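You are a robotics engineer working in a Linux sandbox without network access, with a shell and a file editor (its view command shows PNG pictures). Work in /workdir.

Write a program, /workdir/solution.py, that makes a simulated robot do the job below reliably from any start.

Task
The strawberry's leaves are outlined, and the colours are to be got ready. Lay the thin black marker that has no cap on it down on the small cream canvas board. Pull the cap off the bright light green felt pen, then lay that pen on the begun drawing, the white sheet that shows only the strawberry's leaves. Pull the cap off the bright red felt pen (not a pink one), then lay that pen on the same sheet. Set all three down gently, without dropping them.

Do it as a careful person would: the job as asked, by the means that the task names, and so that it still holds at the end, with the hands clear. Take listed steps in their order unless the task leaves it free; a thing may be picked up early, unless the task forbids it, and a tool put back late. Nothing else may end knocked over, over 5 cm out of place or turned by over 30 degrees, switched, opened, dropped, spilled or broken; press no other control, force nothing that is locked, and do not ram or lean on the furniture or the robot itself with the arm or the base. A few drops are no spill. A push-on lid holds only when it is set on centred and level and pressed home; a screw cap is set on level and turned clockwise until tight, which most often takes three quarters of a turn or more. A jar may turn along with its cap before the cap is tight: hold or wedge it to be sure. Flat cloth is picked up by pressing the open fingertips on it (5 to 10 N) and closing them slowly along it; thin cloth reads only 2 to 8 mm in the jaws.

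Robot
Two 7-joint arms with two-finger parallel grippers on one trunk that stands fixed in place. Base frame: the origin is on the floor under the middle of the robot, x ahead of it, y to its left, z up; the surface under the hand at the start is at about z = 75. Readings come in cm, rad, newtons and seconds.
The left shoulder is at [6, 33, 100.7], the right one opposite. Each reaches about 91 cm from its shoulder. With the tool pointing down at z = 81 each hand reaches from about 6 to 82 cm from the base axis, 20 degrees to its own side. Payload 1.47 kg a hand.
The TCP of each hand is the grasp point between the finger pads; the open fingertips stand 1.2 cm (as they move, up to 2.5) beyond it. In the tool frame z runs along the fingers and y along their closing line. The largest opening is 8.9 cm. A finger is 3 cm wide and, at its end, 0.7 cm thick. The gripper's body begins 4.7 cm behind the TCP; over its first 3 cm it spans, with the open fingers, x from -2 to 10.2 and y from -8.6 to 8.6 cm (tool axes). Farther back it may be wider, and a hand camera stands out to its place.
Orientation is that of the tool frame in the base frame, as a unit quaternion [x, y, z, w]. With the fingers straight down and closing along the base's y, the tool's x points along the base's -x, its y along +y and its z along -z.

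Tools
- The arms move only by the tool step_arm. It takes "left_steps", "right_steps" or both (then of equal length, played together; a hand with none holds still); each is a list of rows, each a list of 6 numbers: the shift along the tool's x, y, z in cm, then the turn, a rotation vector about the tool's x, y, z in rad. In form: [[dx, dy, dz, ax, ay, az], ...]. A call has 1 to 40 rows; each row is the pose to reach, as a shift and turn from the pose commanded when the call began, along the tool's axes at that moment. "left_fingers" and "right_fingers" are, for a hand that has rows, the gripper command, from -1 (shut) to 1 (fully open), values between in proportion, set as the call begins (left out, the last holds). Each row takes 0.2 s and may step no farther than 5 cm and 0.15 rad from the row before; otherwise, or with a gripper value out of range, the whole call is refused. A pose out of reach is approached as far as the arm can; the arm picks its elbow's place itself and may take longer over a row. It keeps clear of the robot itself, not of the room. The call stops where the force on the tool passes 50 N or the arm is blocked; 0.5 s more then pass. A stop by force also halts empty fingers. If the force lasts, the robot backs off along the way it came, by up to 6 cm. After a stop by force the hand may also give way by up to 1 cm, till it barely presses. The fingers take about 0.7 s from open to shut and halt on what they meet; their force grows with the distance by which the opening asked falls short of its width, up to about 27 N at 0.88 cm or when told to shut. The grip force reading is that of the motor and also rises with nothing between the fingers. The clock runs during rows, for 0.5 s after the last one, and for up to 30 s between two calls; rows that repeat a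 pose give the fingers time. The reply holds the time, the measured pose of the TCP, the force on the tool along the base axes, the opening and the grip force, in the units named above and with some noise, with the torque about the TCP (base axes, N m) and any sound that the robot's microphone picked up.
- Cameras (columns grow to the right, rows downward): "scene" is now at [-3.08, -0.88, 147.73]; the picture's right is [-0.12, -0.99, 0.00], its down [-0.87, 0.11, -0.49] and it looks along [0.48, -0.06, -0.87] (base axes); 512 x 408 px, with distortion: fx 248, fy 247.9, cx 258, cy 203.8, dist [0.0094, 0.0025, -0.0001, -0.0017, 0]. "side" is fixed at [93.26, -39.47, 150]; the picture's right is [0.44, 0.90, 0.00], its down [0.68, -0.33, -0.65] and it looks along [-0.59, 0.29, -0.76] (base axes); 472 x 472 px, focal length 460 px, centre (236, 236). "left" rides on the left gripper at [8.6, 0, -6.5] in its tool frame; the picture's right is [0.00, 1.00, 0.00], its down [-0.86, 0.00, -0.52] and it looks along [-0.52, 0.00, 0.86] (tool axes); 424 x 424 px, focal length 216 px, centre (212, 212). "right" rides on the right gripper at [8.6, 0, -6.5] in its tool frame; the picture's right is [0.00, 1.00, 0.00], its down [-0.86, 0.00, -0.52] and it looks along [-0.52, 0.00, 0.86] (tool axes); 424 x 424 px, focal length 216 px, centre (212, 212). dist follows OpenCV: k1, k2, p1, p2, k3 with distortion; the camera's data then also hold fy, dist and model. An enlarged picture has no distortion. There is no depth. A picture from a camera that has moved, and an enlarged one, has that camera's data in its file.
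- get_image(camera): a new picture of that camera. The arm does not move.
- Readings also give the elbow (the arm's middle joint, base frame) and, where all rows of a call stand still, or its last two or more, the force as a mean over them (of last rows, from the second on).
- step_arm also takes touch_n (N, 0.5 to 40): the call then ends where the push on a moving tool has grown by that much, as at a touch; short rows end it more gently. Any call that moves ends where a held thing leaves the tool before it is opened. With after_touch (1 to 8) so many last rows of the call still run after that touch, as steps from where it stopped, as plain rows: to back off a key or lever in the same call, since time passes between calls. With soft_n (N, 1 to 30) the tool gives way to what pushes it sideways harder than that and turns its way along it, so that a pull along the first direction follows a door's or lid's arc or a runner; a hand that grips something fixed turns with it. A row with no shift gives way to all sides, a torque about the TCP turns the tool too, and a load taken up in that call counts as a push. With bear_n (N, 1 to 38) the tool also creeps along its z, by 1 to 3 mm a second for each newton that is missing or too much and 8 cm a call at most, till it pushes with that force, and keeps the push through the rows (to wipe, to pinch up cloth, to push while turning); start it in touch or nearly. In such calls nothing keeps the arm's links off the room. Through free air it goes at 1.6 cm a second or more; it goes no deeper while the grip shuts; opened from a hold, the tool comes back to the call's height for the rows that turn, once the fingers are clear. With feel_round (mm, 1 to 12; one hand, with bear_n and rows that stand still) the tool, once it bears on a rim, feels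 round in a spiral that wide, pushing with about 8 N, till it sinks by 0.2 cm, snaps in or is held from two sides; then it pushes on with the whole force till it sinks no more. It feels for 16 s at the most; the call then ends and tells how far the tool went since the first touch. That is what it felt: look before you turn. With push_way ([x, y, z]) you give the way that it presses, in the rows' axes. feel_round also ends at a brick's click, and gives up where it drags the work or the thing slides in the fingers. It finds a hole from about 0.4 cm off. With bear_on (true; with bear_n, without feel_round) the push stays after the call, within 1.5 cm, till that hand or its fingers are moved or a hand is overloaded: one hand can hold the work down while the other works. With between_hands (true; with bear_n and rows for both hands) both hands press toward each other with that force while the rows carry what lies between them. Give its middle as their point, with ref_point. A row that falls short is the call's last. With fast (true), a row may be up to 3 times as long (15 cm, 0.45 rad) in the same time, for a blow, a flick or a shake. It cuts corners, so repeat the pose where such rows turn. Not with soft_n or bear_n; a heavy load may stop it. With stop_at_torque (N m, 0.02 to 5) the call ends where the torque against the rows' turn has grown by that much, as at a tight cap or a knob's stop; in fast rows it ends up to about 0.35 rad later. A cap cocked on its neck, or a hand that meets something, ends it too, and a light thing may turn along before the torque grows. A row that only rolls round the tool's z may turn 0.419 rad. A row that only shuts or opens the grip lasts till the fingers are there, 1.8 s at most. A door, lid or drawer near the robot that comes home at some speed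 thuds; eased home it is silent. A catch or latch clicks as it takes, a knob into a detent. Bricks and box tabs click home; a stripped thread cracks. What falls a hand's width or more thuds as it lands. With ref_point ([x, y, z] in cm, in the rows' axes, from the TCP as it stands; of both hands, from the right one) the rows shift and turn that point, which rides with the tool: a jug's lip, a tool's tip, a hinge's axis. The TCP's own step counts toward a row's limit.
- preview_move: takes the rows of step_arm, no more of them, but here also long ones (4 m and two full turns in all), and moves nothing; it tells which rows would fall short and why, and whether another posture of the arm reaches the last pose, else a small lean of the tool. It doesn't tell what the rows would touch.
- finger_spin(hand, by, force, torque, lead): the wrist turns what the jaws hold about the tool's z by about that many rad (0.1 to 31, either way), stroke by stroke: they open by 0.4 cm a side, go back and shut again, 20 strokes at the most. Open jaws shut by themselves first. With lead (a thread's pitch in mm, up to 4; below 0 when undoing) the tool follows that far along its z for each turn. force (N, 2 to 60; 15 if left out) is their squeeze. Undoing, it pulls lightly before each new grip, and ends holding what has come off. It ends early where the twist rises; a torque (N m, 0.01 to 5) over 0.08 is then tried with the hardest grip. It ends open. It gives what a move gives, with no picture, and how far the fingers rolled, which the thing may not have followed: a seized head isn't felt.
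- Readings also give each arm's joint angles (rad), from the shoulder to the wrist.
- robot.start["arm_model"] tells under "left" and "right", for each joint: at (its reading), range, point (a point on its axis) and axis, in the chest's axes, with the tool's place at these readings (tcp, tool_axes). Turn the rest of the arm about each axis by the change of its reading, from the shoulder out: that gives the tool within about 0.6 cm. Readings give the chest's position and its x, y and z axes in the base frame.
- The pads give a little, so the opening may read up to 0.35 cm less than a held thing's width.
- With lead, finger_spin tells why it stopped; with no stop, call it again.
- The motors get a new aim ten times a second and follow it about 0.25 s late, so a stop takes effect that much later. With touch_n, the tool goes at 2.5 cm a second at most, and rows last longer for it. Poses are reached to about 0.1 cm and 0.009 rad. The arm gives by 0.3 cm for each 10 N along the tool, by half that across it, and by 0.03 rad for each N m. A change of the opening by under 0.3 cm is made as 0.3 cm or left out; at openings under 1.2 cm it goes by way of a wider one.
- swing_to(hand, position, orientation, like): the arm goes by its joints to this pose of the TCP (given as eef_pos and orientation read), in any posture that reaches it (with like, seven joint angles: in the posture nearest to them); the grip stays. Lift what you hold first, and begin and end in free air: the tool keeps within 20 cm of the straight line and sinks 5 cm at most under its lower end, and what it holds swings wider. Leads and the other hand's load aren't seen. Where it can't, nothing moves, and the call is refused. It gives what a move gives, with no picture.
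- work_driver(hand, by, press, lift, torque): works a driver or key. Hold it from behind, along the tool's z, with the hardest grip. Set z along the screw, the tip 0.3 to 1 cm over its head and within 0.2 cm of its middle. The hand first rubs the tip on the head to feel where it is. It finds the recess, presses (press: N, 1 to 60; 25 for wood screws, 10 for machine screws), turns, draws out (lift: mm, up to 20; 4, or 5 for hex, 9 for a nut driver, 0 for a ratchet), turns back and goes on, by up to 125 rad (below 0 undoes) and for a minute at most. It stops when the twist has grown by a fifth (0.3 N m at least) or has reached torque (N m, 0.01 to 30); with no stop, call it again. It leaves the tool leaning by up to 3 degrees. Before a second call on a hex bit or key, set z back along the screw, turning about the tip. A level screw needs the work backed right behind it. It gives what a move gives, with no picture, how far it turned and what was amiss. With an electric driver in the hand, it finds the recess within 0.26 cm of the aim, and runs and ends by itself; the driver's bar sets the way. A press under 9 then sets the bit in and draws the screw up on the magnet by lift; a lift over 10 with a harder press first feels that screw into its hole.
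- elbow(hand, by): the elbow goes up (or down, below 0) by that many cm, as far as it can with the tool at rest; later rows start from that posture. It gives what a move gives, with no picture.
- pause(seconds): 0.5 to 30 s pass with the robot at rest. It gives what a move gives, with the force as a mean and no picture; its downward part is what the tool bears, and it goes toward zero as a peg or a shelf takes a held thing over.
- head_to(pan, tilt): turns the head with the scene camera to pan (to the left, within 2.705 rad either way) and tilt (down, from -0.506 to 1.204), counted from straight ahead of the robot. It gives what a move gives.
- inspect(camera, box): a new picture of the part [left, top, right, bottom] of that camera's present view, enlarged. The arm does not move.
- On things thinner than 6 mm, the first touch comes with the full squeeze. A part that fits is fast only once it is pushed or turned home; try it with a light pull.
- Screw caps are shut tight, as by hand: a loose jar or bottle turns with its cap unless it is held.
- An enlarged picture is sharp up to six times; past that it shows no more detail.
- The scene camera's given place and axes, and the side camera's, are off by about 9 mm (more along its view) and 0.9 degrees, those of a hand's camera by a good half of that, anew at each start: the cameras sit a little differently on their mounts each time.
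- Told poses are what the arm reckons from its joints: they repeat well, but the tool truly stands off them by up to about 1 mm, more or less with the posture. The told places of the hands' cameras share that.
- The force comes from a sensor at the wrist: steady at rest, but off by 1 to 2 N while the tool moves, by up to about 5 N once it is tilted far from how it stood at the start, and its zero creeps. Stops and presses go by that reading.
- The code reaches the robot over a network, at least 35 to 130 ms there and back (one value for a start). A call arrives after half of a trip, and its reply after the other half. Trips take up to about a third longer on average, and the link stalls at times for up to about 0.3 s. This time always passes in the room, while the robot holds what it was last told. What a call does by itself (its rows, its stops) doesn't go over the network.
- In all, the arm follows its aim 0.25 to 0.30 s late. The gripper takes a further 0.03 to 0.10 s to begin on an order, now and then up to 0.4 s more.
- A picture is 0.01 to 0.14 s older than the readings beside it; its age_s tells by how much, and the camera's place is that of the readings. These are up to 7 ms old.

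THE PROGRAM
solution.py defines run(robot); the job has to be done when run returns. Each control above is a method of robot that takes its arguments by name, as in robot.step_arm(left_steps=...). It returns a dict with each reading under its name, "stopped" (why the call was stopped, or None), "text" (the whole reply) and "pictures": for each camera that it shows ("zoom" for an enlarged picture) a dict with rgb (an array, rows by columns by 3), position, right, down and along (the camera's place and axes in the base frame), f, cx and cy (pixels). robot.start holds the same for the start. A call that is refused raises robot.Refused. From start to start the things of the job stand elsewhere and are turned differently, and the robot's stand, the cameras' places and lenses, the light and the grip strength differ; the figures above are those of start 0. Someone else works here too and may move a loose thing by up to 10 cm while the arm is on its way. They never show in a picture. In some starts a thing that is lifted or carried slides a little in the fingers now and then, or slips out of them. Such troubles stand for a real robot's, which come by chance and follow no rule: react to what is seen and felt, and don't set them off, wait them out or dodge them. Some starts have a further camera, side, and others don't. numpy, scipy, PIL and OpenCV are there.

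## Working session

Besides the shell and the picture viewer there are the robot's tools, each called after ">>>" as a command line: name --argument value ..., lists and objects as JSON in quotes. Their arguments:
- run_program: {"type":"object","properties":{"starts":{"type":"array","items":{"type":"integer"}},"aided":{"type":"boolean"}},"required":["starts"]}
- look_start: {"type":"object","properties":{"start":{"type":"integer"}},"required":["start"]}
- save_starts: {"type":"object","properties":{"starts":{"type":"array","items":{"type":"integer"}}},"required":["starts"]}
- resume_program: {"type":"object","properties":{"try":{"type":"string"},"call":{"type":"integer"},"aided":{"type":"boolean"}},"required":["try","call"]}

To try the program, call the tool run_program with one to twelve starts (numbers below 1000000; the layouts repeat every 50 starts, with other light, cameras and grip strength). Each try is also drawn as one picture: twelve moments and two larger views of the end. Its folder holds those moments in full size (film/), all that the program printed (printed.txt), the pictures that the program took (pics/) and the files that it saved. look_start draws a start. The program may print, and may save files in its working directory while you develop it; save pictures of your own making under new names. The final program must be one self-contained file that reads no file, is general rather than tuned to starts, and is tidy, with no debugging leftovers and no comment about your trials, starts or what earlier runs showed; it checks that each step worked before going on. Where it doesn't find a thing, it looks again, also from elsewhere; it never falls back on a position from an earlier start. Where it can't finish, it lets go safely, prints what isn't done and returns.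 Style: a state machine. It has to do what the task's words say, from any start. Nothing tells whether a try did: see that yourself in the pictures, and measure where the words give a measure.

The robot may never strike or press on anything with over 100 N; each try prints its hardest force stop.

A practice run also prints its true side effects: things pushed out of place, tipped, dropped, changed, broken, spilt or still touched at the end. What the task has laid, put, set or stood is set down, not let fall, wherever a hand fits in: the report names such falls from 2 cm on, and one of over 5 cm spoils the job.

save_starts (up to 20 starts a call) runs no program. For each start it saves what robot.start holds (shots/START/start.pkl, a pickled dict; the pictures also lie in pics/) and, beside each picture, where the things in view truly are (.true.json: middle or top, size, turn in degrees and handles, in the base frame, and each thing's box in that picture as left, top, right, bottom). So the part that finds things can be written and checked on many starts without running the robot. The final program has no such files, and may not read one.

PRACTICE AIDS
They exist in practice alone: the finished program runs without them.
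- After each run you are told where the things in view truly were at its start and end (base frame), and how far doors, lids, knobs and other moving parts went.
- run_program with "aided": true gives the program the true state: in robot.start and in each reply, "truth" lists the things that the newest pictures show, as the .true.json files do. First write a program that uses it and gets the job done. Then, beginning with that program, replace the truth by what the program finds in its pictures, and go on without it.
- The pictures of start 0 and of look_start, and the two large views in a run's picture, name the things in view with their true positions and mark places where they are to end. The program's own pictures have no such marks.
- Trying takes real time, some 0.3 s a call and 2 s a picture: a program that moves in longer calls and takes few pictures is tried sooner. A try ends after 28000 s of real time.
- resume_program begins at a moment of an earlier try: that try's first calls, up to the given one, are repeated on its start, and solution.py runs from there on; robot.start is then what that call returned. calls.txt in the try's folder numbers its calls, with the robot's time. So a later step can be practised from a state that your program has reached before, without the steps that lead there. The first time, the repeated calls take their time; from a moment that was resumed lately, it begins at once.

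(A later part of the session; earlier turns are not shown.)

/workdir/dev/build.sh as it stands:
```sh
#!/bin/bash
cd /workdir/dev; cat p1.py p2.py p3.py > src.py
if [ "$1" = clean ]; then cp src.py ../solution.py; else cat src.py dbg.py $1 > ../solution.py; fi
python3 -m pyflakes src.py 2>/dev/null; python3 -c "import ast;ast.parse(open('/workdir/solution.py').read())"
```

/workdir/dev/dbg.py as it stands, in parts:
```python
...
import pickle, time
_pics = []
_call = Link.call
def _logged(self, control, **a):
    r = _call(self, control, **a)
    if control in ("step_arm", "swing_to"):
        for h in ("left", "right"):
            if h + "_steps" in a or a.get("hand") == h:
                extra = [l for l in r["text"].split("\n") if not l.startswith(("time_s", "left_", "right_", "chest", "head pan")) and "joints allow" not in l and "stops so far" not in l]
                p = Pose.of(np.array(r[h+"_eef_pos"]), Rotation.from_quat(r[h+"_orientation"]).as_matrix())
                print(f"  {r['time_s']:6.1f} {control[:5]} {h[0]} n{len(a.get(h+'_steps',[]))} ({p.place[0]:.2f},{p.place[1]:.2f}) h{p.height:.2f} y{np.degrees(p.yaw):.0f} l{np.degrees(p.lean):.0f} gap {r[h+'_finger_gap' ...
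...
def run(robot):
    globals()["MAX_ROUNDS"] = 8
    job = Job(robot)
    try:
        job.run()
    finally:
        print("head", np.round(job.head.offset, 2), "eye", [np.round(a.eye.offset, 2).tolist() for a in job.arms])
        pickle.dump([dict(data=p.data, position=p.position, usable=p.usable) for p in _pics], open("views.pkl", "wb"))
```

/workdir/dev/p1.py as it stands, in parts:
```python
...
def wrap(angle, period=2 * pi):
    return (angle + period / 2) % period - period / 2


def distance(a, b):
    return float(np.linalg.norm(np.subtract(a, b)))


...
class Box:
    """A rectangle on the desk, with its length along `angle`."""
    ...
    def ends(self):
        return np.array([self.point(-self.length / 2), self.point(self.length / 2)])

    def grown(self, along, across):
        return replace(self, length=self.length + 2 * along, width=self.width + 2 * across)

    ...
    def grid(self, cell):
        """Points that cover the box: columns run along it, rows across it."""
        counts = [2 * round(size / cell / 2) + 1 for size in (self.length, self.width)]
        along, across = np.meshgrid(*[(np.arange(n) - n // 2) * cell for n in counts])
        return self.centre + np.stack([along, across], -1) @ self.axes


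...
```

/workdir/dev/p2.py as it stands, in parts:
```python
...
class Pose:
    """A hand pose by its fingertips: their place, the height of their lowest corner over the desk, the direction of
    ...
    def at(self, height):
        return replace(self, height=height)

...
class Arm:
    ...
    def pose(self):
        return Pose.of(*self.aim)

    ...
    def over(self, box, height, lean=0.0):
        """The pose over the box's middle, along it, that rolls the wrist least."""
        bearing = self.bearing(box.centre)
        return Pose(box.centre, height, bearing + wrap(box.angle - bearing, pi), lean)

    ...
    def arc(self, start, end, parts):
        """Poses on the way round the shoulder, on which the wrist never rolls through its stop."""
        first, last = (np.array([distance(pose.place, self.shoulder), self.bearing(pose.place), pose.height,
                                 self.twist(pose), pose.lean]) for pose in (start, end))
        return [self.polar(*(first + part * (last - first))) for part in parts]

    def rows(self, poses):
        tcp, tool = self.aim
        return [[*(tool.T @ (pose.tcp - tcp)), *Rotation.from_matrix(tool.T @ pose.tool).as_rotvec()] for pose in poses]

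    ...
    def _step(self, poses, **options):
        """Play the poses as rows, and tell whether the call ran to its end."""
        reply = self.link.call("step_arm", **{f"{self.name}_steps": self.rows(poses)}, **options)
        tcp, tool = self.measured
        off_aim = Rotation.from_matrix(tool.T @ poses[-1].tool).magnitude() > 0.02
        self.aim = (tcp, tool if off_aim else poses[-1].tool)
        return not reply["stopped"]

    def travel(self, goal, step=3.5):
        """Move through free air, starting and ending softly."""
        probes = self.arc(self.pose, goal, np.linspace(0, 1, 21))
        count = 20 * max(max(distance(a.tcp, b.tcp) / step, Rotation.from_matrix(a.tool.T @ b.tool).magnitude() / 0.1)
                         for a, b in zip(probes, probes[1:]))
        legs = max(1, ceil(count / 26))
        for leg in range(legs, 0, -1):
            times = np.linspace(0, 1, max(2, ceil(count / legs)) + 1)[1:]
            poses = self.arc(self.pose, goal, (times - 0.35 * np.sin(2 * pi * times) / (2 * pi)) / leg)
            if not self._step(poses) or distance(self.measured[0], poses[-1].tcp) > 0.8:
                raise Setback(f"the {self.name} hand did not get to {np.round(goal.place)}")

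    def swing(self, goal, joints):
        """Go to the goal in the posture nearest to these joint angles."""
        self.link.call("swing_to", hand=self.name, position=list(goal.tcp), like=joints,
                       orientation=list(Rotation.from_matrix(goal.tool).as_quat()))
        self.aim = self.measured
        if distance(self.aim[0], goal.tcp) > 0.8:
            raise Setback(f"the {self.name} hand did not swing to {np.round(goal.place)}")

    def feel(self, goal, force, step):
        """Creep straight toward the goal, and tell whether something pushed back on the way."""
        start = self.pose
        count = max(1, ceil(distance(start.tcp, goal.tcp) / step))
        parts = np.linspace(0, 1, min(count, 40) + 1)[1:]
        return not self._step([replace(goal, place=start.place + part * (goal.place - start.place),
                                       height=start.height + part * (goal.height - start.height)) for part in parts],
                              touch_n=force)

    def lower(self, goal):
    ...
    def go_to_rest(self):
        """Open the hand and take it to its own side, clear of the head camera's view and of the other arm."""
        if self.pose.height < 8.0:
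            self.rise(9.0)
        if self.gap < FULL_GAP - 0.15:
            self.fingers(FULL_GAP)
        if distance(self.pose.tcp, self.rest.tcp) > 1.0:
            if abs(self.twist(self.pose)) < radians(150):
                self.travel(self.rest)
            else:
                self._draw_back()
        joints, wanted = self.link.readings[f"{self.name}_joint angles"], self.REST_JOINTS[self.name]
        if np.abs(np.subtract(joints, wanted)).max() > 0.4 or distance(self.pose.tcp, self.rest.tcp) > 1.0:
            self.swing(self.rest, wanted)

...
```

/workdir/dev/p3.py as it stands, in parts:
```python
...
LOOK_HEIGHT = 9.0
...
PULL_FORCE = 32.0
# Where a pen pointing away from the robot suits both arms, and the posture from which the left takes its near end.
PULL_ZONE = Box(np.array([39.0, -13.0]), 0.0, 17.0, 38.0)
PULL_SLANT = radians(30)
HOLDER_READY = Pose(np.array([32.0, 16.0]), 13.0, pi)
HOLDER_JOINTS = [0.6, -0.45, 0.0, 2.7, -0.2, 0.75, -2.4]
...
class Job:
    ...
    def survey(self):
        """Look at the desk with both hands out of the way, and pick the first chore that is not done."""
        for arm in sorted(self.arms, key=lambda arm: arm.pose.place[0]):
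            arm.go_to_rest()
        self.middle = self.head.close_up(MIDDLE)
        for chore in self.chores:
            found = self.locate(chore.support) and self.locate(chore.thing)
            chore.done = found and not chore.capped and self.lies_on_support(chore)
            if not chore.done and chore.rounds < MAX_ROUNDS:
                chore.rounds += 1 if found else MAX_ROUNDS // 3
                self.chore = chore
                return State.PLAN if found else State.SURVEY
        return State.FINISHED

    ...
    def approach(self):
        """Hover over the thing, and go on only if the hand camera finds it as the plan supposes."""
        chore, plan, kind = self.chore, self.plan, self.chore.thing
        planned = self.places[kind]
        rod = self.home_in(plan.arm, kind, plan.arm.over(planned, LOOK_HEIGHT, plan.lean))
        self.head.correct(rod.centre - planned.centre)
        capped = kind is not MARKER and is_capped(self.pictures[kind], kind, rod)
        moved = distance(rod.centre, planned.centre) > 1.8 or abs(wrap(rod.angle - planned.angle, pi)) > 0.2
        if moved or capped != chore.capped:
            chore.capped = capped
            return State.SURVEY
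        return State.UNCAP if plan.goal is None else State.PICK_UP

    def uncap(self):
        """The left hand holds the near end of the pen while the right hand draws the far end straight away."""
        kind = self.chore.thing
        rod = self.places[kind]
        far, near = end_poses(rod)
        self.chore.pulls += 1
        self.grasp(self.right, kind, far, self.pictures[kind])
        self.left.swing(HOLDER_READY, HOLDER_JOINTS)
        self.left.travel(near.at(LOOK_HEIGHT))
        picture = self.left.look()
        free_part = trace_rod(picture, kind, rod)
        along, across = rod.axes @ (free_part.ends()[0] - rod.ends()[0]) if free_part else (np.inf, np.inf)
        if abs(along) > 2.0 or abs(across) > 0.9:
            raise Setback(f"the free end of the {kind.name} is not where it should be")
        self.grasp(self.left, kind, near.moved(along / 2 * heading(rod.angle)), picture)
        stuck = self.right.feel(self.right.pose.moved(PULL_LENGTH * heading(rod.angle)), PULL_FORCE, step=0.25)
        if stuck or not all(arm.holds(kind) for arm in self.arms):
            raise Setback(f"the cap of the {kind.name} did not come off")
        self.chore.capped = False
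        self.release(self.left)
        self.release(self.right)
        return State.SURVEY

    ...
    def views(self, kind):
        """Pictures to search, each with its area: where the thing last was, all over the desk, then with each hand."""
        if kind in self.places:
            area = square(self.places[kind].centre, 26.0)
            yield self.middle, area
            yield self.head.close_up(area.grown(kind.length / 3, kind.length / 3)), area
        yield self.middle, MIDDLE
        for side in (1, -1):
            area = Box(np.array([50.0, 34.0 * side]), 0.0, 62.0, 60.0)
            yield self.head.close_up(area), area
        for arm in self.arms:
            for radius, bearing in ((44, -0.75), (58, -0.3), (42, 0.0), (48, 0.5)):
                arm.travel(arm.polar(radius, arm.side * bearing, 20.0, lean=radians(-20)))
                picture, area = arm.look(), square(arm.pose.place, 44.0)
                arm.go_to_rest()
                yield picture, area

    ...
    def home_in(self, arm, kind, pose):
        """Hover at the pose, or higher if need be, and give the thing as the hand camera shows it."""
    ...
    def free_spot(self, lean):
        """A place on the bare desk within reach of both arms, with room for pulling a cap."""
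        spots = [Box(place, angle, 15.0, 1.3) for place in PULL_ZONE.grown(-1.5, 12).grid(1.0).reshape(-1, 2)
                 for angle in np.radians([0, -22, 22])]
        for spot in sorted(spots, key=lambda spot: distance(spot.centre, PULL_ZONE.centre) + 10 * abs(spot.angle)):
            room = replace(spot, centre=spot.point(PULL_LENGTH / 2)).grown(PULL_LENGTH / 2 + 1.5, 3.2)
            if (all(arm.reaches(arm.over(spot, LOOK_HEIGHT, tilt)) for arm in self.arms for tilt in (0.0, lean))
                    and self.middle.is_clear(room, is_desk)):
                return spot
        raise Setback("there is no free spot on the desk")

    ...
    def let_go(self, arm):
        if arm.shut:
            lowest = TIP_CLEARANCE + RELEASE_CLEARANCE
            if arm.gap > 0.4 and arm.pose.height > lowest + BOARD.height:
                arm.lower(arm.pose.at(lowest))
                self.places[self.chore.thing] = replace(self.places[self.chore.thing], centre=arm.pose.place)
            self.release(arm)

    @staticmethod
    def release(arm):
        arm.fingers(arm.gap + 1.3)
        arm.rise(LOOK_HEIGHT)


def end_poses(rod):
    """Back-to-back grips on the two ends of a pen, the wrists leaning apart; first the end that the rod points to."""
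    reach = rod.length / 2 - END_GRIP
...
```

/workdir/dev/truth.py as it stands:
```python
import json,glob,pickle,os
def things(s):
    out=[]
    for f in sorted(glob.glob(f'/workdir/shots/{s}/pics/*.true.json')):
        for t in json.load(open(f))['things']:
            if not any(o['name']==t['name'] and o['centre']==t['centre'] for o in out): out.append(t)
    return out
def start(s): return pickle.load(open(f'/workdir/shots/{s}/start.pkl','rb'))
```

View /workdir/start0/pics/000_side.png

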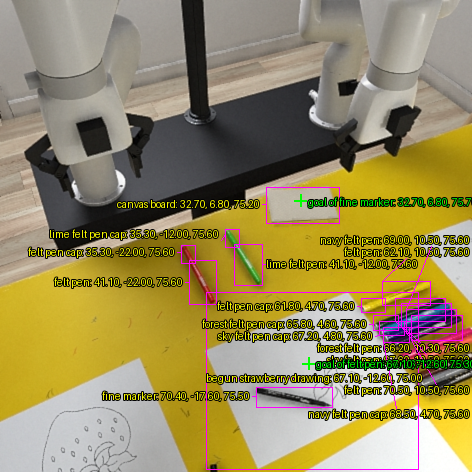

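```bash
cd /workdir/dev && cp p2.py p2_v2.py && cp p3.py p3_v2.py && python3 - <<'E'
s=open('p2.py').read()
s=s.replace('''    def rows(self, poses):''','''    @staticmethod
    def line(start, end, parts):
        """Poses on the straight way."""
        return [Pose(start.place + part * (end.place - start.place), start.height + part * (end.height - start.height),
                     start.yaw + part * wrap(end.yaw - start.yaw), start.lean + part * (end.lean - start.lean))
                for part in parts]

    def rows(self, poses):''')
s=s.replace('''    def travel(self, goal, step=3.5):
        """Move through free air, starting and ending softly."""
        probes = self.arc(self.pose, goal, np.linspace(0, 1, 21))
''','''    def travel(self, goal, step=3.5, straight=False):
        """Move through free air, starting and ending softly."""
        way = self.line if straight else self.arc
        probes = way(self.pose, goal, np.linspace(0, 1, 21))
''')
s=s.replace("poses = self.arc(self.pose, goal, (times","poses = way(self.pose, goal, (times")
s=s.replace('''        start = self.pose
        count = max(1, ceil(distance(start.tcp, goal.tcp) / step))
        parts = np.linspace(0, 1, min(count, 40) + 1)[1:]
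        return not self._step([replace(goal, place=start.place + part * (goal.place - start.place),
                                       height=start.height + part * (goal.height - start.height)) for part in parts],
                              touch_n=force)
''','''        count = int(np.clip(ceil(distance(self.pose.tcp, goal.tcp) / step), 1, 40))
        return not self._step(self.line(self.pose, goal, np.linspace(0, 1, count + 1)[1:]), touch_n=force)
''')
s=s.replace("max() > 0.4 or","max() > 0.3 or")
open('p2.py','w').write(s)

s=open('p3.py').read()
s=s.replace('''# Where a pen pointing away from the robot suits both arms, and the posture from which the left takes its near end.
''','''# Where a pen pointing away from the robot suits both arms, and the postures from which they take its two ends.
''')
s=s.replace('''HOLDER_READY = Pose(''','''PULLER_JOINTS = [-1.2, 0.9, 1.6, 2.3, -0.9, 1.3, 0.9]
HOLDER_READY = Pose(''')
s=s.replace('''        for arm in sorted(self.arms, key=lambda arm: arm.pose.place[0]):
            arm.go_to_rest()''','''        for arm in self.arms:
            arm.go_to_rest()''')
s=s.replace("for arm in sorted(self.arms, key=lambda arm: arm.pose.place[0]):","for arm in self.arms:")
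s=s.replace('''        rod = self.home_in(plan.arm, kind, plan.arm.over(planned, LOOK_HEIGHT, plan.lean))
''','''        hover = plan.arm.over(planned, LOOK_HEIGHT, plan.lean)
        if plan.goal is None:
            plan.arm.swing(hover, PULLER_JOINTS)
        rod = self.home_in(plan.arm, kind, hover)
''')
s=s.replace("self.left.travel(near.at(LOOK_HEIGHT))","self.left.travel(near.at(LOOK_HEIGHT), straight=True)")
s=s.replace('''        spots = [Box(place, angle, 15.0, 1.3) for place in PULL_ZONE.grown(-1.5, 12).grid(1.0).reshape(-1, 2)
                 for angle in np.radians([0, -22, 22])]
''','''        zone = PULL_ZONE.grown(-1.5, -1.5 if self.chore.capped else 12.0)
        spots = [Box(place, angle, 15.0, 1.3) for place in zone.grid(1.0).reshape(-1, 2)
                 for angle in np.radians([0, -22, 22])]
''')
open('p3.py','w').write(s)
E
./build.sh; python3 - <<'E'
import sys; sys.path.insert(0,'/workdir/dev')
from truth import *
for s in range(30):
    T=things(s)
    g=lambda n:[t for t in T if t['name']==n]
    b=g('canvas board')[0]; m=g('fine marker')[0]; p=g('lime felt pen')[0]
    print(s,'board',b['centre'][:2],b['yaw'],'marker',m['centre'][:2],'green',p['centre'][:2])
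E
```

```text
0 board [32.7, 6.8] 68.0 marker [70.4, -17.6] green [41.1, -12.0]
1 board [35.9, 31.4] -82.0 marker [65.4, -12.6] green [36.0, -7.0]
2 board [37.0, 19.1] 107.0 marker [65.4, -17.6] green [36.0, -12.0]
3 board [38.6, 12.8] 29.0 marker [65.4, -7.6] green [36.0, -2.0]
4 board [35.6, 22.2] 32.0 marker [65.4, -12.6] green [36.0, -7.0]
5 board [32.2, 6.7] -78.0 marker [65.4, -17.6] green [36.0, -12.0]
6 board [31.7, 31.3] -131.0 marker [65.4, -12.6] green [36.0, -7.0]
7 board [30.9, 5.1] -56.0 marker [65.4, -12.6] green [36.0, -7.0]
8 board [40.5, 2.0] -174.0 marker [65.4, -17.6] green [36.0, -12.0]
9 board [42.1, 4.2] -86.0 marker [65.4, -17.6] green [36.0, -12.0]
10 board [28.9, 26.4] -82.0 marker [65.4, -12.6] green [36.0, -7.0]
11 board [41.1, 6.7] 93.0 marker [70.4, -12.6] green [41.0, -7.0]
12 board [40.9, 6.9] 59.0 marker [65.4, -12.6] green [36.0, -7.0]
13 board [35.5, 22.2] 98.0 marker [65.4, -12.6] green [36.0, -7.0]
14 board [39.2, 21.9] 105.0 marker [65.4, -17.6] green [36.0, -12.0]
15 board [28.6, 28.5] 52.0 marker [65.4, -7.6] green [36.0, -2.0]
16 board [35.2, 6.8] 163.0 marker [65.4, -17.6] green [36.0, -12.0]
17 board [28.2, 21.4] 163.0 marker [65.4, -12.6] green [36.0, -7.0]
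18 board [32.5, 29.3] 36.0 marker [70.4, -12.6] green [41.0, -7.0]
19 board [28.7, 30.6] -169.0 marker [65.4, -17.6] green [36.0, -12.0]
20 board [28.7, 15.6] -138.0 marker [65.4, -17.6] green [36.0, -12.0]
21 board [38.1, 44.8] 8.0 marker [65.4, -7.6] green [36.0, -2.0]
22 board [33.4, 0.9] -150.0 marker [65.4, -17.6] green [36.1, -12.0]
23 board [33.5, 9.3] 45.0 marker [70.4, -12.6] green [41.0, -7.0]
24 board [34.7, 17.7] -167.0 marker [65.4, -12.6] green [36.0, -7.0]
25 board [34.7, 3.6] -13.0 marker [65.4, -12.6] green [36.1, -7.0]
26 board [33.2, 2.7] -15.0 marker [70.4, -17.6] green [41.0, -12.0]
27 board [40.1, 29.7] -103.0 marker [65.4, -7.6] green [36.0, -2.0]
28 board [36.5, 7.4] 110.0 marker [70.4, -17.6] green [41.0, -12.0]
29 board [28.2, 26.7] -157.0 marker [65.4, -12.6] green [36.0, -7.0]
```

>>> run_program --starts '[2,1,21]'

```text
start 2: the program ran to its end; ended at 232 s after 118 calls; force stops 0; side effects: none; picture: runs/009_start2/film.png
truly, at the start (base frame, cm): fine marker middle [65.4, -17.6, 75.5], turned 142.0 degrees; canvas board middle [37.0, 19.1, 75.2], turned 107.0 degrees; lime felt pen middle [36.0, -12.0, 75.6], turned -90.0 degrees; begun strawberry drawing middle [62.1, -12.6, 75.0], its own corners [[52.0, 2.5, 75.0], [51.2, -27.2, 75.0], [72.2, -27.7, 75.0], [73.0, 2.0, 75.0]], 100% lying open; felt pen middle [36.0, -22.0, 75.6], turned -90.0 degrees; felt pen cap middle [30.3, -22.0, 75.6], turned -90.0 degrees; lime felt pen cap middle [30.3, -12.0, 75.6], turned -90.0 degrees; felt pen cap middle [56.8, 4.7, 75.6], turned -3.0 degrees; felt pen middle [57.1, 10.5, 75.6], turned -3.0 degrees; forest felt pen cap middle [60.8, 4.6, 75.6], turned -4.0 degrees; sky felt pen cap middle [62.2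, 4.8, 75.6], turned -4.0 degrees; forest felt pen middle [61.2, 10.3, 75.6], turned -4.0 degrees; navy felt pen cap middle [63.5, 4.7, 75.6], turned 86.0 degrees; sky felt pen middle [62.6, 10.5, 75.6], turned -4.0 degrees; navy felt pen middle [64.0, 10.5, 75.6], turned 86.0 degrees; felt pen cap middle [65.1, 4.7, 75.6], turned -4.0 degrees
truly, at the end (base frame, cm): fine marker middle [37.1, 19.2, 75.9], turned -163.0 degrees; canvas board middle [37.0, 19.1, 75.2], turned 107.0 degrees; lime felt pen middle [61.2, -13.3, 75.7], turned -2.0 degrees; begun strawberry drawing middle [62.1, -12.6, 75.0], its own corners [[52.0, 2.5, 75.0], [51.2, -27.2, 75.0], [72.2, -27.7, 75.0], [73.0, 2.0, 75.0]], 100% lying open; felt pen middle [56.3, -13.2, 75.7], turned -2.0 degrees; strawberry colouring page middle [58.5, -52.5, 75.0], its own corners [[47.5, -38.0, 75.0], [48.5, -67.7, 75.0], [69.5, -67.0, 75.0], [68.5, -37.3, 75.0]], 100% lying open; pencil sketch of cherries middle [58.5, 48.5, 75.0], its own corners [[47.5, 55.1, 75.0], [48.5, 40.4, 75.0], [69.5, 41.8, 75.0], [68.5, 56.6, 75.0]], 100% lying open; ruler middle [64.0, 63.5, 75.1], turned -2.0 degrees; felt pen cap middle [30.3, -22.1, 75.6], turned -90.0 degrees; dot-to-dot sheet middle [58.0, 30.0, 75.0], its own corners [[47.9, 37.9, 75.0], [47.1, 23.2, 75.0], [68.1, 22.0, 75.0], [68.9, 36.8, 75.0]], 100% lying open; paint dish middle [66.5, -80.0, 77.3], turned -90.0 degrees
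  pic22 flats begun drawing [('(61.28,-12.94) a88.0 ', [True, True, True, True])]
  pic22 rod green pen (60.66,-13.47) a87.8 L13.23 w1.65
  pic22 rod red pen (41.52,-22.08) a-0.5 L13.37 w1.40
== make_plan red pen
== approach red pen
   204.4 step_ r n12 (41.61,-22.06) h9.15 y-1 l0 gap 8.89 F[-0.5, 0.3, 0.1] q[-1.5, 0.7, 1.8, 2.5, -0.8, 1.0, 0.9] 
  pic24 rod red pen (41.91,-22.06) a0.3 L13.06 w1.35
  capped False
== pick_up red pen
   205.9 step_ r n1 (41.62,-22.05) h9.15 y-1 l0 gap 3.57 F[-0.4, -0.1, 0.1] q[-1.5, 0.7, 1.8, 2.5, -0.8, 1.0, 0.9] 
   207.4 step_ r n4 (41.90,-21.97) h2.08 y0 l-0 gap 3.57 F[-0.4, 0.4, 0.2] q[-1.3, 0.7, 1.5, 2.5, -1.0, 0.8, 1.0] 
   210.7 step_ r n13 (41.94,-21.99) h0.24 y0 l-0 gap 3.57 F[-0.4, 0.4, 0.4] q[-1.2, 0.7, 1.4, 2.5, -1.0, 0.8, 1.0] 
   212.0 step_ r n1 (41.93,-22.00) h0.14 y0 l-0 gap 1.29 F[-0.5, 0.2, 0.4] q[-1.2, 0.7, 1.4, 2.5, -1.0, 0.8, 1.0] 
   213.3 step_ r n3 (41.92,-22.06) h3.03 y0 l-0 gap 1.29 F[-0.5, 0.3, 0.3] q[-1.3, 0.6, 1.6, 2.5, -0.9, 0.8, 1.0] 
== carry red pen
   217.2 step_ r n16 (56.38,-12.80) h3.00 y88 l-0 gap 1.29 F[-0.3, 0.3, -0.1] q[-0.6, 1.0, 1.3, 1.9, -1.1, 1.2, -0.5] 
== set_down red pen
   218.5 step_ r n2 (56.23,-12.73) h2.20 y88 l-0 gap 1.29 F[-0.5, 0.3, 0.2] q[-0.6, 1.0, 1.3, 1.9, -1.1, 1.2, -0.5] 
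   221.8 step_ r n13 (56.32,-12.80) h0.40 y88 l-0 gap 1.29 F[0.0, 0.2, 0.4] q[-0.6, 1.1, 1.3, 1.9, -1.1, 1.2, -0.5] 
   222.8 step_ r n1 (56.31,-12.79) h0.39 y88 l-0 gap 2.55 F[-0.2, 0.1, 0.2] q[-0.6, 1.1, 1.3, 1.9, -1.1, 1.2, -0.5] 
   224.3 step_ r n4 (56.31,-12.80) h8.95 y88 l-0 gap 2.55 F[0.0, 0.2, 0.1] q[-0.7, 1.0, 1.4, 1.8, -1.0, 1.3, -0.5] 
== survey red pen
   225.6 step_ r n1 (56.29,-12.81) h9.03 y88 l-0 gap 8.85 F[-0.1, 0.1, 0.3] q[-0.7, 1.0, 1.4, 1.8, -1.0, 1.3, -0.5] 
   231.1 step_ r n24 (32.07,-59.10) h16.64 y-45 l0 gap 8.85 F[0.2, 0.0, 0.1] q[-2.6, 0.8, 2.0, 2.4, -0.7, 1.3, 0.6] 
  pic26 flats canvas board [('(37.68,18.44) a-73.0 ', [True, True, True])]
  pic27 flats canvas board [('(37.82,18.48) a-74.0 ', [True, True, True, True]), ('(51.34,29.09) a88.0 L', [True, True, True])]
  pic26 rod black marker (38.17,18.52) a-73.8 L11.77 w1.05
  pic26 flats begun drawing [('(61.63,-12.96) a88.0 ', [True, True, True, True])]
  pic26 rod green pen (61.07,-13.44) a88.0 L13.13 w1.65
  pic26 rod red pen (56.27,-13.31) a87.3 L13.14 w1.55
== recover red pen
Done: the marker lies on the board and both uncapped pens lie on the drawing.
head [2.7  0.93] eye [[0.28, 0.08, 0.32], [0.3, 0.19, 0.53]]

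start 1: the program ran to its end; ended at 227 s after 123 calls; force stops 0; side effects: none; picture: runs/009_start1/film.png
truly, at the start (base frame, cm): fine marker middle [65.4, -12.6, 75.5], turned 142.0 degrees; canvas board middle [35.9, 31.4, 75.2], turned -82.0 degrees; lime felt pen middle [36.0, -7.0, 75.6], turned -90.0 degrees; begun strawberry drawing middle [62.1, -7.6, 75.0], its own corners [[52.0, 7.5, 75.0], [51.2, -22.2, 75.0], [72.2, -22.7, 75.0], [73.0, 7.0, 75.0]], 100% lying open; felt pen middle [36.0, -17.0, 75.6], turned -90.0 degrees; felt pen middle [57.1, 15.5, 75.6], turned -3.0 degrees; felt pen cap middle [56.8, 9.7, 75.6], turned -3.0 degrees; felt pen cap middle [30.3, -17.0, 75.6], turned -90.0 degrees; forest felt pen middle [61.2, 15.3, 75.6], turned -4.0 degrees; forest felt pen cap middle [60.8, 9.6, 75.6], turned -4.0 degrees; sky felt pen middle [62.6, 15.5, 75.6], turned -4.0 degrees; strawberry colouring page middle [58.5, -47.5, 75.0], its own corners [[47.5, -33.0, 75.0], [48.5, -62.7, 75.0], [69.5, -62.0, 75.0], [68.5, -32.3, 75.0]], 100% lying open; fine marker cap middle [70.8, -29.2, 75.7], turned 70.0 degrees; sky felt pen cap middle [62.2, 9.8, 75.6], turned -4.0 degrees; navy felt pen middle [64.0, 15.5, 75.6], turned 86.0 degrees; navy felt pen cap middle [63.5, 9.7, 75.6], turned 86.0 degrees
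truly, at the end (base frame, cm): fine marker middle [36.2, 31.5, 75.9], turned -172.0 degrees; canvas board middle [35.9, 31.4, 75.2], turned -82.0 degrees; lime felt pen middle [62.2, -7.6, 75.7], turned -1.0 degrees; begun strawberry drawing middle [62.1, -7.6, 75.0], its own corners [[52.0, 7.5, 75.0], [51.2, -22.2, 75.0], [72.2, -22.7, 75.0], [73.0, 7.0, 75.0]], 100% lying open; felt pen middle [57.2, -7.6, 75.7], turned -1.0 degrees; pencil sketch of cherries middle [58.5, 53.5, 75.0], its own corners [[47.5, 60.1, 75.0], [48.6, 45.4, 75.0], [69.5, 46.8, 75.0], [68.5, 61.6, 75.0]], 100% lying open; strawberry colouring page middle [58.5, -47.5, 75.0], its own corners [[47.5, -33.0, 75.0], [48.5, -62.7, 75.0], [69.5, -62.0, 75.0], [68.5, -32.3, 75.0]], 100% lying open; ruler middle [64.0, 68.5, 75.1], turned -2.0 degrees; dot-to-dot sheet middle [58.0, 35.0, 75.0], its own corners [[47.9, 42.9, 75.0], [47.1, 28.2, 75.0], [68.1, 27.0, 75.0], [68.9, 41.8, 75.0]], 100% lying open; paint dish middle [66.5, -75.0, 77.3], turned -90.0 degrees
truly, parts that move: ink pad lid turns from 0 (shut) to 180 (open) degrees: 180 at the start, 180 to 180 on the way, 180 at the end
lack marker None
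  pic28 rod black marker (36.05,31.52) a-80.1 L12.19 w1.50
  pic26 flats begun drawing [('(62.23,-7.42) a89.0 L', [True, True, True, True])]
  pic26 rod green pen (62.39,-7.22) a88.8 L13.53 w1.75
  pic26 rod red pen (41.54,-16.85) a0.5 L13.78 w1.45
== make_plan red pen
== approach red pen
   200.3 step_ r n14 (41.56,-16.80) h9.03 y0 l0 gap 8.88 F[0.0, 0.0, 0.6] q[-1.3, 0.6, 1.8, 2.4, -0.8, 1.0, 1.0] 
  pic29 rod red pen (41.87,-16.88) a0.3 L13.09 w1.35
  capped False
== pick_up red pen
   201.8 step_ r n1 (41.59,-16.82) h9.05 y0 l0 gap 3.55 F[-0.1, 0.1, 0.2] q[-1.3, 0.6, 1.8, 2.4, -0.8, 1.0, 1.0] 
   203.2 step_ r n4 (41.77,-16.91) h1.96 y0 l0 gap 3.55 F[-0.1, 0.2, 0.3] q[-1.0, 0.6, 1.4, 2.5, -0.9, 0.8, 1.1] 
   206.3 step_ r n12 (41.91,-16.89) h0.30 y0 l0 gap 3.55 F[-0.1, 0.2, 0.4] q[-1.0, 0.6, 1.3, 2.5, -0.9, 0.8, 1.1] 
   207.5 step_ r n1 (41.91,-16.88) h0.30 y0 l0 gap 1.27 F[-0.2, 0.2, 0.3] q[-1.0, 0.6, 1.3, 2.5, -0.9, 0.8, 1.1] 
   208.8 step_ r n3 (41.89,-16.85) h2.99 y0 l0 gap 1.27 F[-0.2, 0.2, -0.2] q[-1.1, 0.6, 1.5, 2.5, -0.9, 0.8, 1.0] 
== carry red pen
   212.6 step_ r n16 (57.25,-7.33) h2.95 y89 l-0 gap 1.27 F[-0.1, 0.2, 0.1] q[-0.5, 1.1, 1.2, 1.7, -1.1, 1.2, -0.5] 
== set_down red pen
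   213.7 step_ r n2 (57.22,-7.35) h2.34 y89 l0 gap 1.27 F[-0.2, 0.2, 0.4] q[-0.5, 1.1, 1.2, 1.7, -1.1, 1.2, -0.5] 
   217.0 step_ r n13 (57.25,-7.31) h0.54 y89 l-0 gap 1.27 F[-0.1, 0.1, 0.4] q[-0.4, 1.1, 1.2, 1.7, -1.1, 1.2, -0.5] 
   218.0 step_ r n1 (57.25,-7.31) h0.55 y89 l-0 gap 2.6 F[-0.3, 0.2, 0.5] q[-0.4, 1.1, 1.2, 1.7, -1.1, 1.2, -0.5] 
   219.5 step_ r n4 (57.24,-7.31) h9.04 y89 l-0 gap 2.6 F[0.0, 0.0, 0.1] q[-0.5, 1.0, 1.3, 1.7, -1.0, 1.3, -0.5] 
== survey red pen
   220.9 step_ r n1 (57.26,-7.29) h8.99 y89 l-0 gap 8.88 F[-0.2, 0.2, 0.2] q[-0.5, 1.0, 1.3, 1.7, -1.0, 1.3, -0.5] 
   226.3 step_ r n24 (32.13,-59.21) h16.96 y-45 l0 gap 8.88 F[-0.2, 0.2, 0.1] q[-2.6, 0.8, 2.0, 2.4, -0.7, 1.3, 0.6] 
  pic31 flats canvas board []
  pic32 flats canvas board [('(35.89,31.36) a-81.0 ', [True, True, True, True])]
  pic31 rod black marker None
  pic33 rod black marker (36.38,31.47) a-80.1 L12.14 w1.55
  pic31 flats begun drawing [('(62.58,-7.43) a89.0 L', [True, True, True, True])]
  pic31 rod green pen (62.73,-7.21) a88.9 L13.53 w1.75
  pic31 rod red pen (57.58,-7.30) a89.1 L13.53 w1.65
== recover red pen
Done: the marker lies on the board and both uncapped pens lie on the drawing.
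head [-1.65 -0.22] eye [[-0.17, 0.46, 0.84], [-0.54, 0.15, 0.41]]

start 21: the program ran to its end; ended at 247 s after 136 calls; force stops 0; side effects: none; picture: runs/009_start21/film.png
truly, at the start (base frame, cm): fine marker middle [65.4, -7.6, 75.5], turned 142.0 degrees; canvas board middle [38.1, 44.8, 75.2], turned 8.0 degrees; lime felt pen middle [36.0, -2.0, 75.6], turned -90.0 degrees; begun strawberry drawing middle [62.1, -2.6, 75.0], its own corners [[52.0, 12.5, 75.0], [51.2, -17.2, 75.0], [72.2, -17.7, 75.0], [73.0, 12.0, 75.0]], 100% lying open; felt pen middle [36.0, -12.0, 75.6], turned -90.0 degrees; felt pen cap middle [30.3, -12.0, 75.6], turned -90.0 degrees; felt pen middle [57.1, 20.5, 75.6], turned -3.0 degrees; felt pen cap middle [56.8, 14.7, 75.6], turned -3.0 degrees; lime felt pen cap middle [30.3, -2.0, 75.6], turned -90.0 degrees; forest felt pen middle [61.2, 20.3, 75.6], turned -4.0 degrees; forest felt pen cap middle [60.8, 14.6, 75.6], turned -4.0 degrees; sky felt pen middle [62.6, 20.5, 75.6], turned -4.0 degrees; sky felt pen cap middle [62.2, 14.8, 75.6], turned -4.0 degrees; navy felt pen middle [64.0, 20.5, 75.6], turned 86.0 degrees; navy felt pen cap middle [63.5, 14.7, 75.6], turned 86.0 degrees; felt pen cap middle [65.1, 14.7, 75.6], turned -4.0 degrees
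truly, at the end (base frame, cm): fine marker middle [38.0, 44.7, 75.9], turned 97.0 degrees; canvas board middle [38.1, 44.8, 75.2], turned 8.0 degrees; lime felt pen middle [61.9, -2.8, 75.7], turned -1.0 degrees; begun strawberry drawing middle [62.1, -2.6, 75.0], its own corners [[52.0, 12.5, 75.0], [51.2, -17.2, 75.0], [72.2, -17.7, 75.0], [73.0, 12.0, 75.0]], 100% lying open; felt pen middle [56.7, -2.9, 75.7], turned -1.0 degrees; pencil sketch of cherries middle [58.5, 58.5, 75.0], its own corners [[47.5, 65.1, 75.0], [48.6, 50.4, 75.0], [69.5, 51.8, 75.0], [68.5, 66.6, 75.0]], 100% lying open; strawberry colouring page middle [58.5, -42.5, 75.0], its own corners [[47.5, -28.0, 75.0], [48.5, -57.7, 75.0], [69.5, -57.0, 75.0], [68.5, -27.3, 75.0]], 100% lying open; dot-to-dot sheet middle [58.0, 40.0, 75.0], its own corners [[47.9, 47.9, 75.0], [47.1, 33.2, 75.0], [68.1, 32.0, 75.0], [68.9, 46.8, 75.0]], 100% lying open; paint dish middle [66.5, -70.0, 77.3], turned -90.0 degrees; ruler middle [64.0, 73.5, 75.1], turned -2.0 degrees; pencil middle [71.9, 50.7, 75.4], turned 4.0 degrees
.0 L', [True, True, True, True])]
  pic27 rod green pen (61.65,-2.60) a89.0 L13.43 w1.75
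  pic27 rod red pen (41.46,-11.96) a0.5 L13.59 w1.40
== make_plan red pen
== approach red pen
   219.9 step_ r n16 (41.37,-11.87) h9.17 y0 l0 gap 8.88 F[0.0, -0.2, -0.7] q[-1.1, 0.6, 1.7, 2.4, -0.7, 1.0, 1.1] 
  pic30 rod red pen (41.89,-11.99) a0.2 L13.04 w1.35
  capped False
== pick_up red pen
   221.4 step_ r n1 (41.36,-11.89) h9.17 y1 l-0 gap 3.6 F[0.0, -0.3, -0.6] q[-1.1, 0.6, 1.7, 2.4, -0.7, 1.0, 1.1] 
   222.8 step_ r n4 (41.85,-11.93) h1.93 y0 l-0 gap 3.6 F[0.0, -0.5, -0.8] q[-0.8, 0.6, 1.3, 2.4, -0.9, 0.8, 1.1] 
   225.9 step_ r n12 (41.92,-11.99) h0.27 y0 l-0 gap 3.6 F[0.3, -0.2, -0.6] q[-0.8, 0.6, 1.2, 2.4, -0.9, 0.8, 1.2] 
   227.2 step_ r n1 (41.92,-11.99) h0.26 y0 l-0 gap 1.28 F[0.2, -0.3, -0.6] q[-0.8, 0.6, 1.2, 2.4, -0.9, 0.8, 1.2] 
   228.4 step_ r n3 (41.94,-12.01) h2.99 y0 l-0 gap 1.28 F[0.1, -0.2, -0.9] q[-0.8, 0.6, 1.4, 2.4, -0.8, 0.8, 1.1] 
== carry red pen
   232.2 step_ r n16 (56.70,-2.37) h3.02 y89 l-0 gap 1.28 F[0.2, -0.5, -0.8] q[-0.3, 1.1, 1.2, 1.6, -1.1, 1.2, -0.4] 
== set_down red pen
   233.4 step_ r n2 (56.85,-2.51) h2.33 y89 l-0 gap 1.28 F[0.1, -0.2, -0.4] q[-0.3, 1.1, 1.2, 1.6, -1.1, 1.2, -0.4] 
   236.7 step_ r n13 (56.68,-2.43) h0.47 y89 l-0 gap 1.28 F[0.4, -0.5, -1.0] q[-0.3, 1.1, 1.2, 1.6, -1.1, 1.2, -0.4] 
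   237.8 step_ r n1 (56.68,-2.44) h0.56 y89 l0 gap 2.56 F[0.4, -0.5, -0.8] q[-0.3, 1.1, 1.2, 1.6, -1.1, 1.2, -0.4] 
   239.2 step_ r n4 (56.72,-2.47) h8.97 y89 l-0 gap 2.56 F[0.6, -0.2, -0.8] q[-0.3, 1.0, 1.3, 1.6, -1.0, 1.3, -0.5] 
== survey red pen
   240.7 step_ r n1 (56.71,-2.46) h8.99 y89 l-0 gap 8.84 F[0.1, 0.1, -0.6] q[-0.3, 1.0, 1.3, 1.6, -1.0, 1.3, -0.5] 
   246.3 step_ r n24 (32.31,-59.27) h16.70 y-45 l-0 gap 8.84 F[0.3, -0.3, -0.9] q[-2.6, 0.8, 2.0, 2.4, -0.7, 1.3, 0.6] 
  pic32 flats canvas board []
  pic33 flats canvas board [('(38.21,44.16) a9.0 L1', [True, True, True, True]), ('(51.78,39.52) a88.0 L', [False, True, True, True]), ('(51.83,57.08) a-88.0 ', [False, True, True, True])]
  pic32 rod black marker None
  pic34 rod black marker (38.01,44.29) a7.3 L11.99 w1.10
  pic32 flats begun drawing [('(62.25,-2.57) a89.0 L', [True, True, True, True])]
  pic32 rod green pen (62.11,-2.60) a89.1 L13.43 w1.70
  pic32 rod red pen (56.87,-2.72) a89.5 L13.28 w1.65
== recover red pen
Done: the marker lies on the board and both uncapped pens lie on the drawing.
head [-0.17  0.31] eye [[-1.0, 0.11, 0.91], [0.44, -0.02, -0.09]]
```

```bash
cd /workdir/dev && ls -la ../runs/009_start21 ../runs/009_start21/film | head -50
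```

```text
../runs/009_start21:
total 28340
drwxr-xr-x  4 agent agent     4096 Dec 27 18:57 .
drwxr-xr-x 13 agent agent     4096 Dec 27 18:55 ..
-rw-r--r--  1 agent agent     2680 Jan  1  1970 calls.txt
drwxr-xr-x  2 agent agent     4096 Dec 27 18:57 film
-rw-r--r--  1 agent agent  1219176 Jan  1  1970 film.png
drwxr-xr-x  2 agent agent     4096 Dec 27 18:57 pics
-rw-r--r--  1 agent agent    16206 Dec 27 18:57 printed.txt
-rw-r--r--  1 agent agent    48629 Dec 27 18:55 solution.py
-rw-r--r--  1 agent agent 27713383 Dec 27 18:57 views.pkl

../runs/009_start21/film:
total 2428
drwxr-xr-x 2 agent agent   4096 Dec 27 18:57 .
drwxr-xr-x 4 agent agent   4096 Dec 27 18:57 ..
-rw-r--r-- 1 agent agent 237802 Jan  1  1970 00_0s.png
-rw-r--r-- 1 agent agent 201703 Jan  1  1970 01_16s.png
-rw-r--r-- 1 agent agent 202399 Jan  1  1970 02_34s.png
-rw-r--r-- 1 agent agent 200969 Jan  1  1970 03_54s.png
-rw-r--r-- 1 agent agent 202865 Jan  1  1970 04_72s.png
-rw-r--r-- 1 agent agent 195372 Jan  1  1970 05_94s.png
-rw-r--r-- 1 agent agent 195789 Jan  1  1970 06_106s.png
-rw-r--r-- 1 agent agent 200857 Jan  1  1970 07_128s.png
-rw-r--r-- 1 agent agent 200234 Jan  1  1970 08_152s.png
-rw-r--r-- 1 agent agent 194970 Jan  1  1970 09_183s.png
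-rw-r--r-- 1 agent agent 204058 Jan  1  1970 10_215s.png
-rw-r--r-- 1 agent agent 213851 Jan  1  1970 11_247s.png
```

View /workdir/runs/009_start21/film.png

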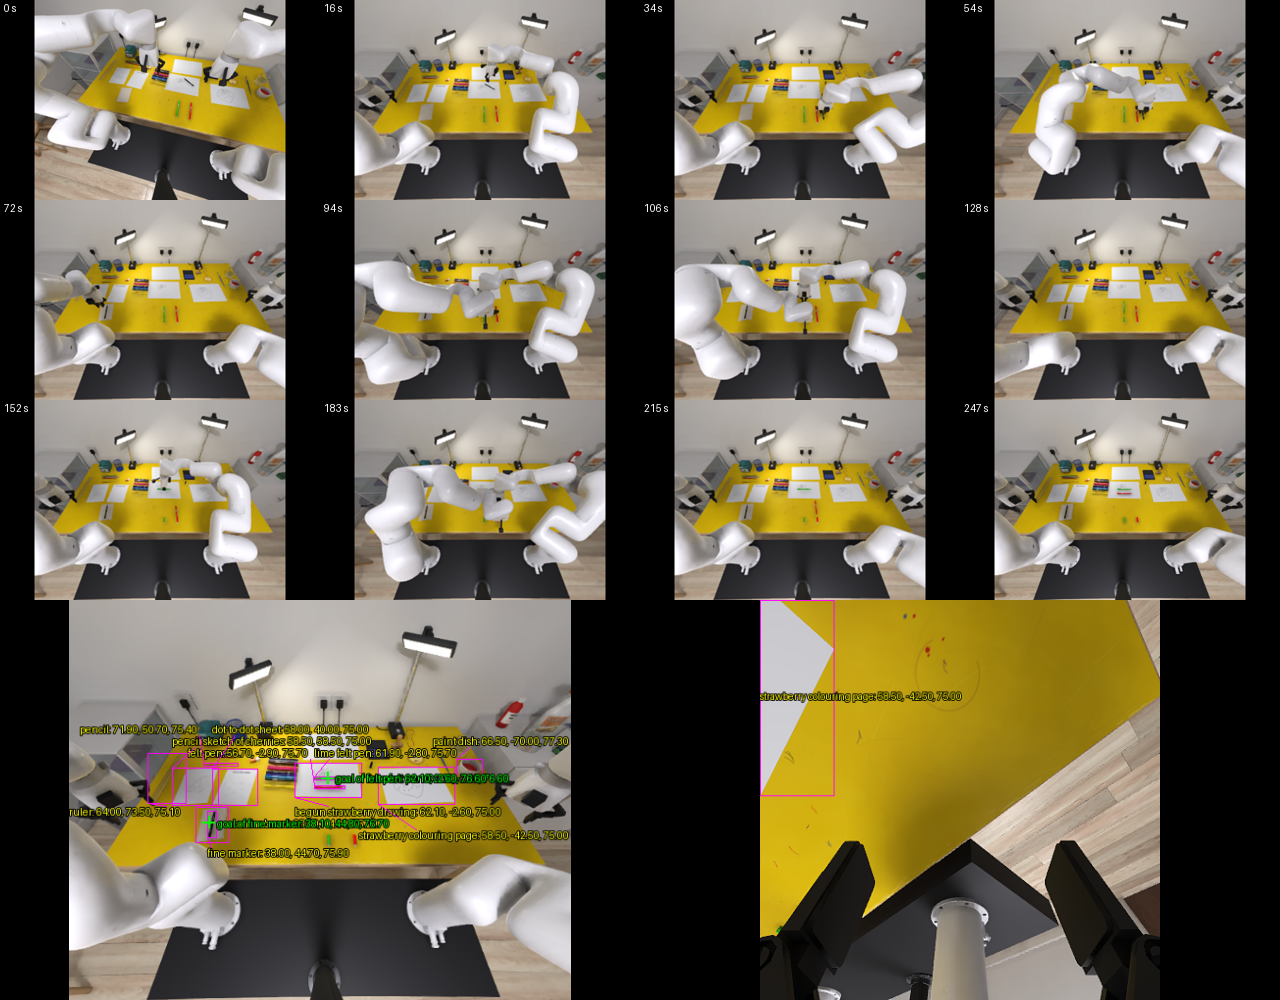

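```bash
cd /workdir/dev && python3 - <<'E'
s=open('dbg.py').read()
s=s.replace('''_pics = []
''','''_pics = []
import builtins
_lines = []
def print(*a):
    line = " ".join(str(x) for x in a)
    _lines.append(line)
    if not line.startswith((" ", "==")):
        builtins.print(line[:200])
''')
s=s.replace('''    globals()["MAX_ROUNDS"] = 8
''','')
s=s.replace('''        pickle.dump(''','''        open("log.txt", "w").write("\\n".join(_lines))
        pickle.dump(''')
open('dbg.py','w').write(s)
E
cat > log.sh <<'E'
#!/bin/bash
sed -e "s/, 'stops so far[^']*'//; s/\['stops so far[^']*'\]//" /workdir/runs/$1/log.txt | grep -v "${3:-pic.*flats}" | cut -c1-${2:-230}
E
./build.sh
```

```text
(no output)
```

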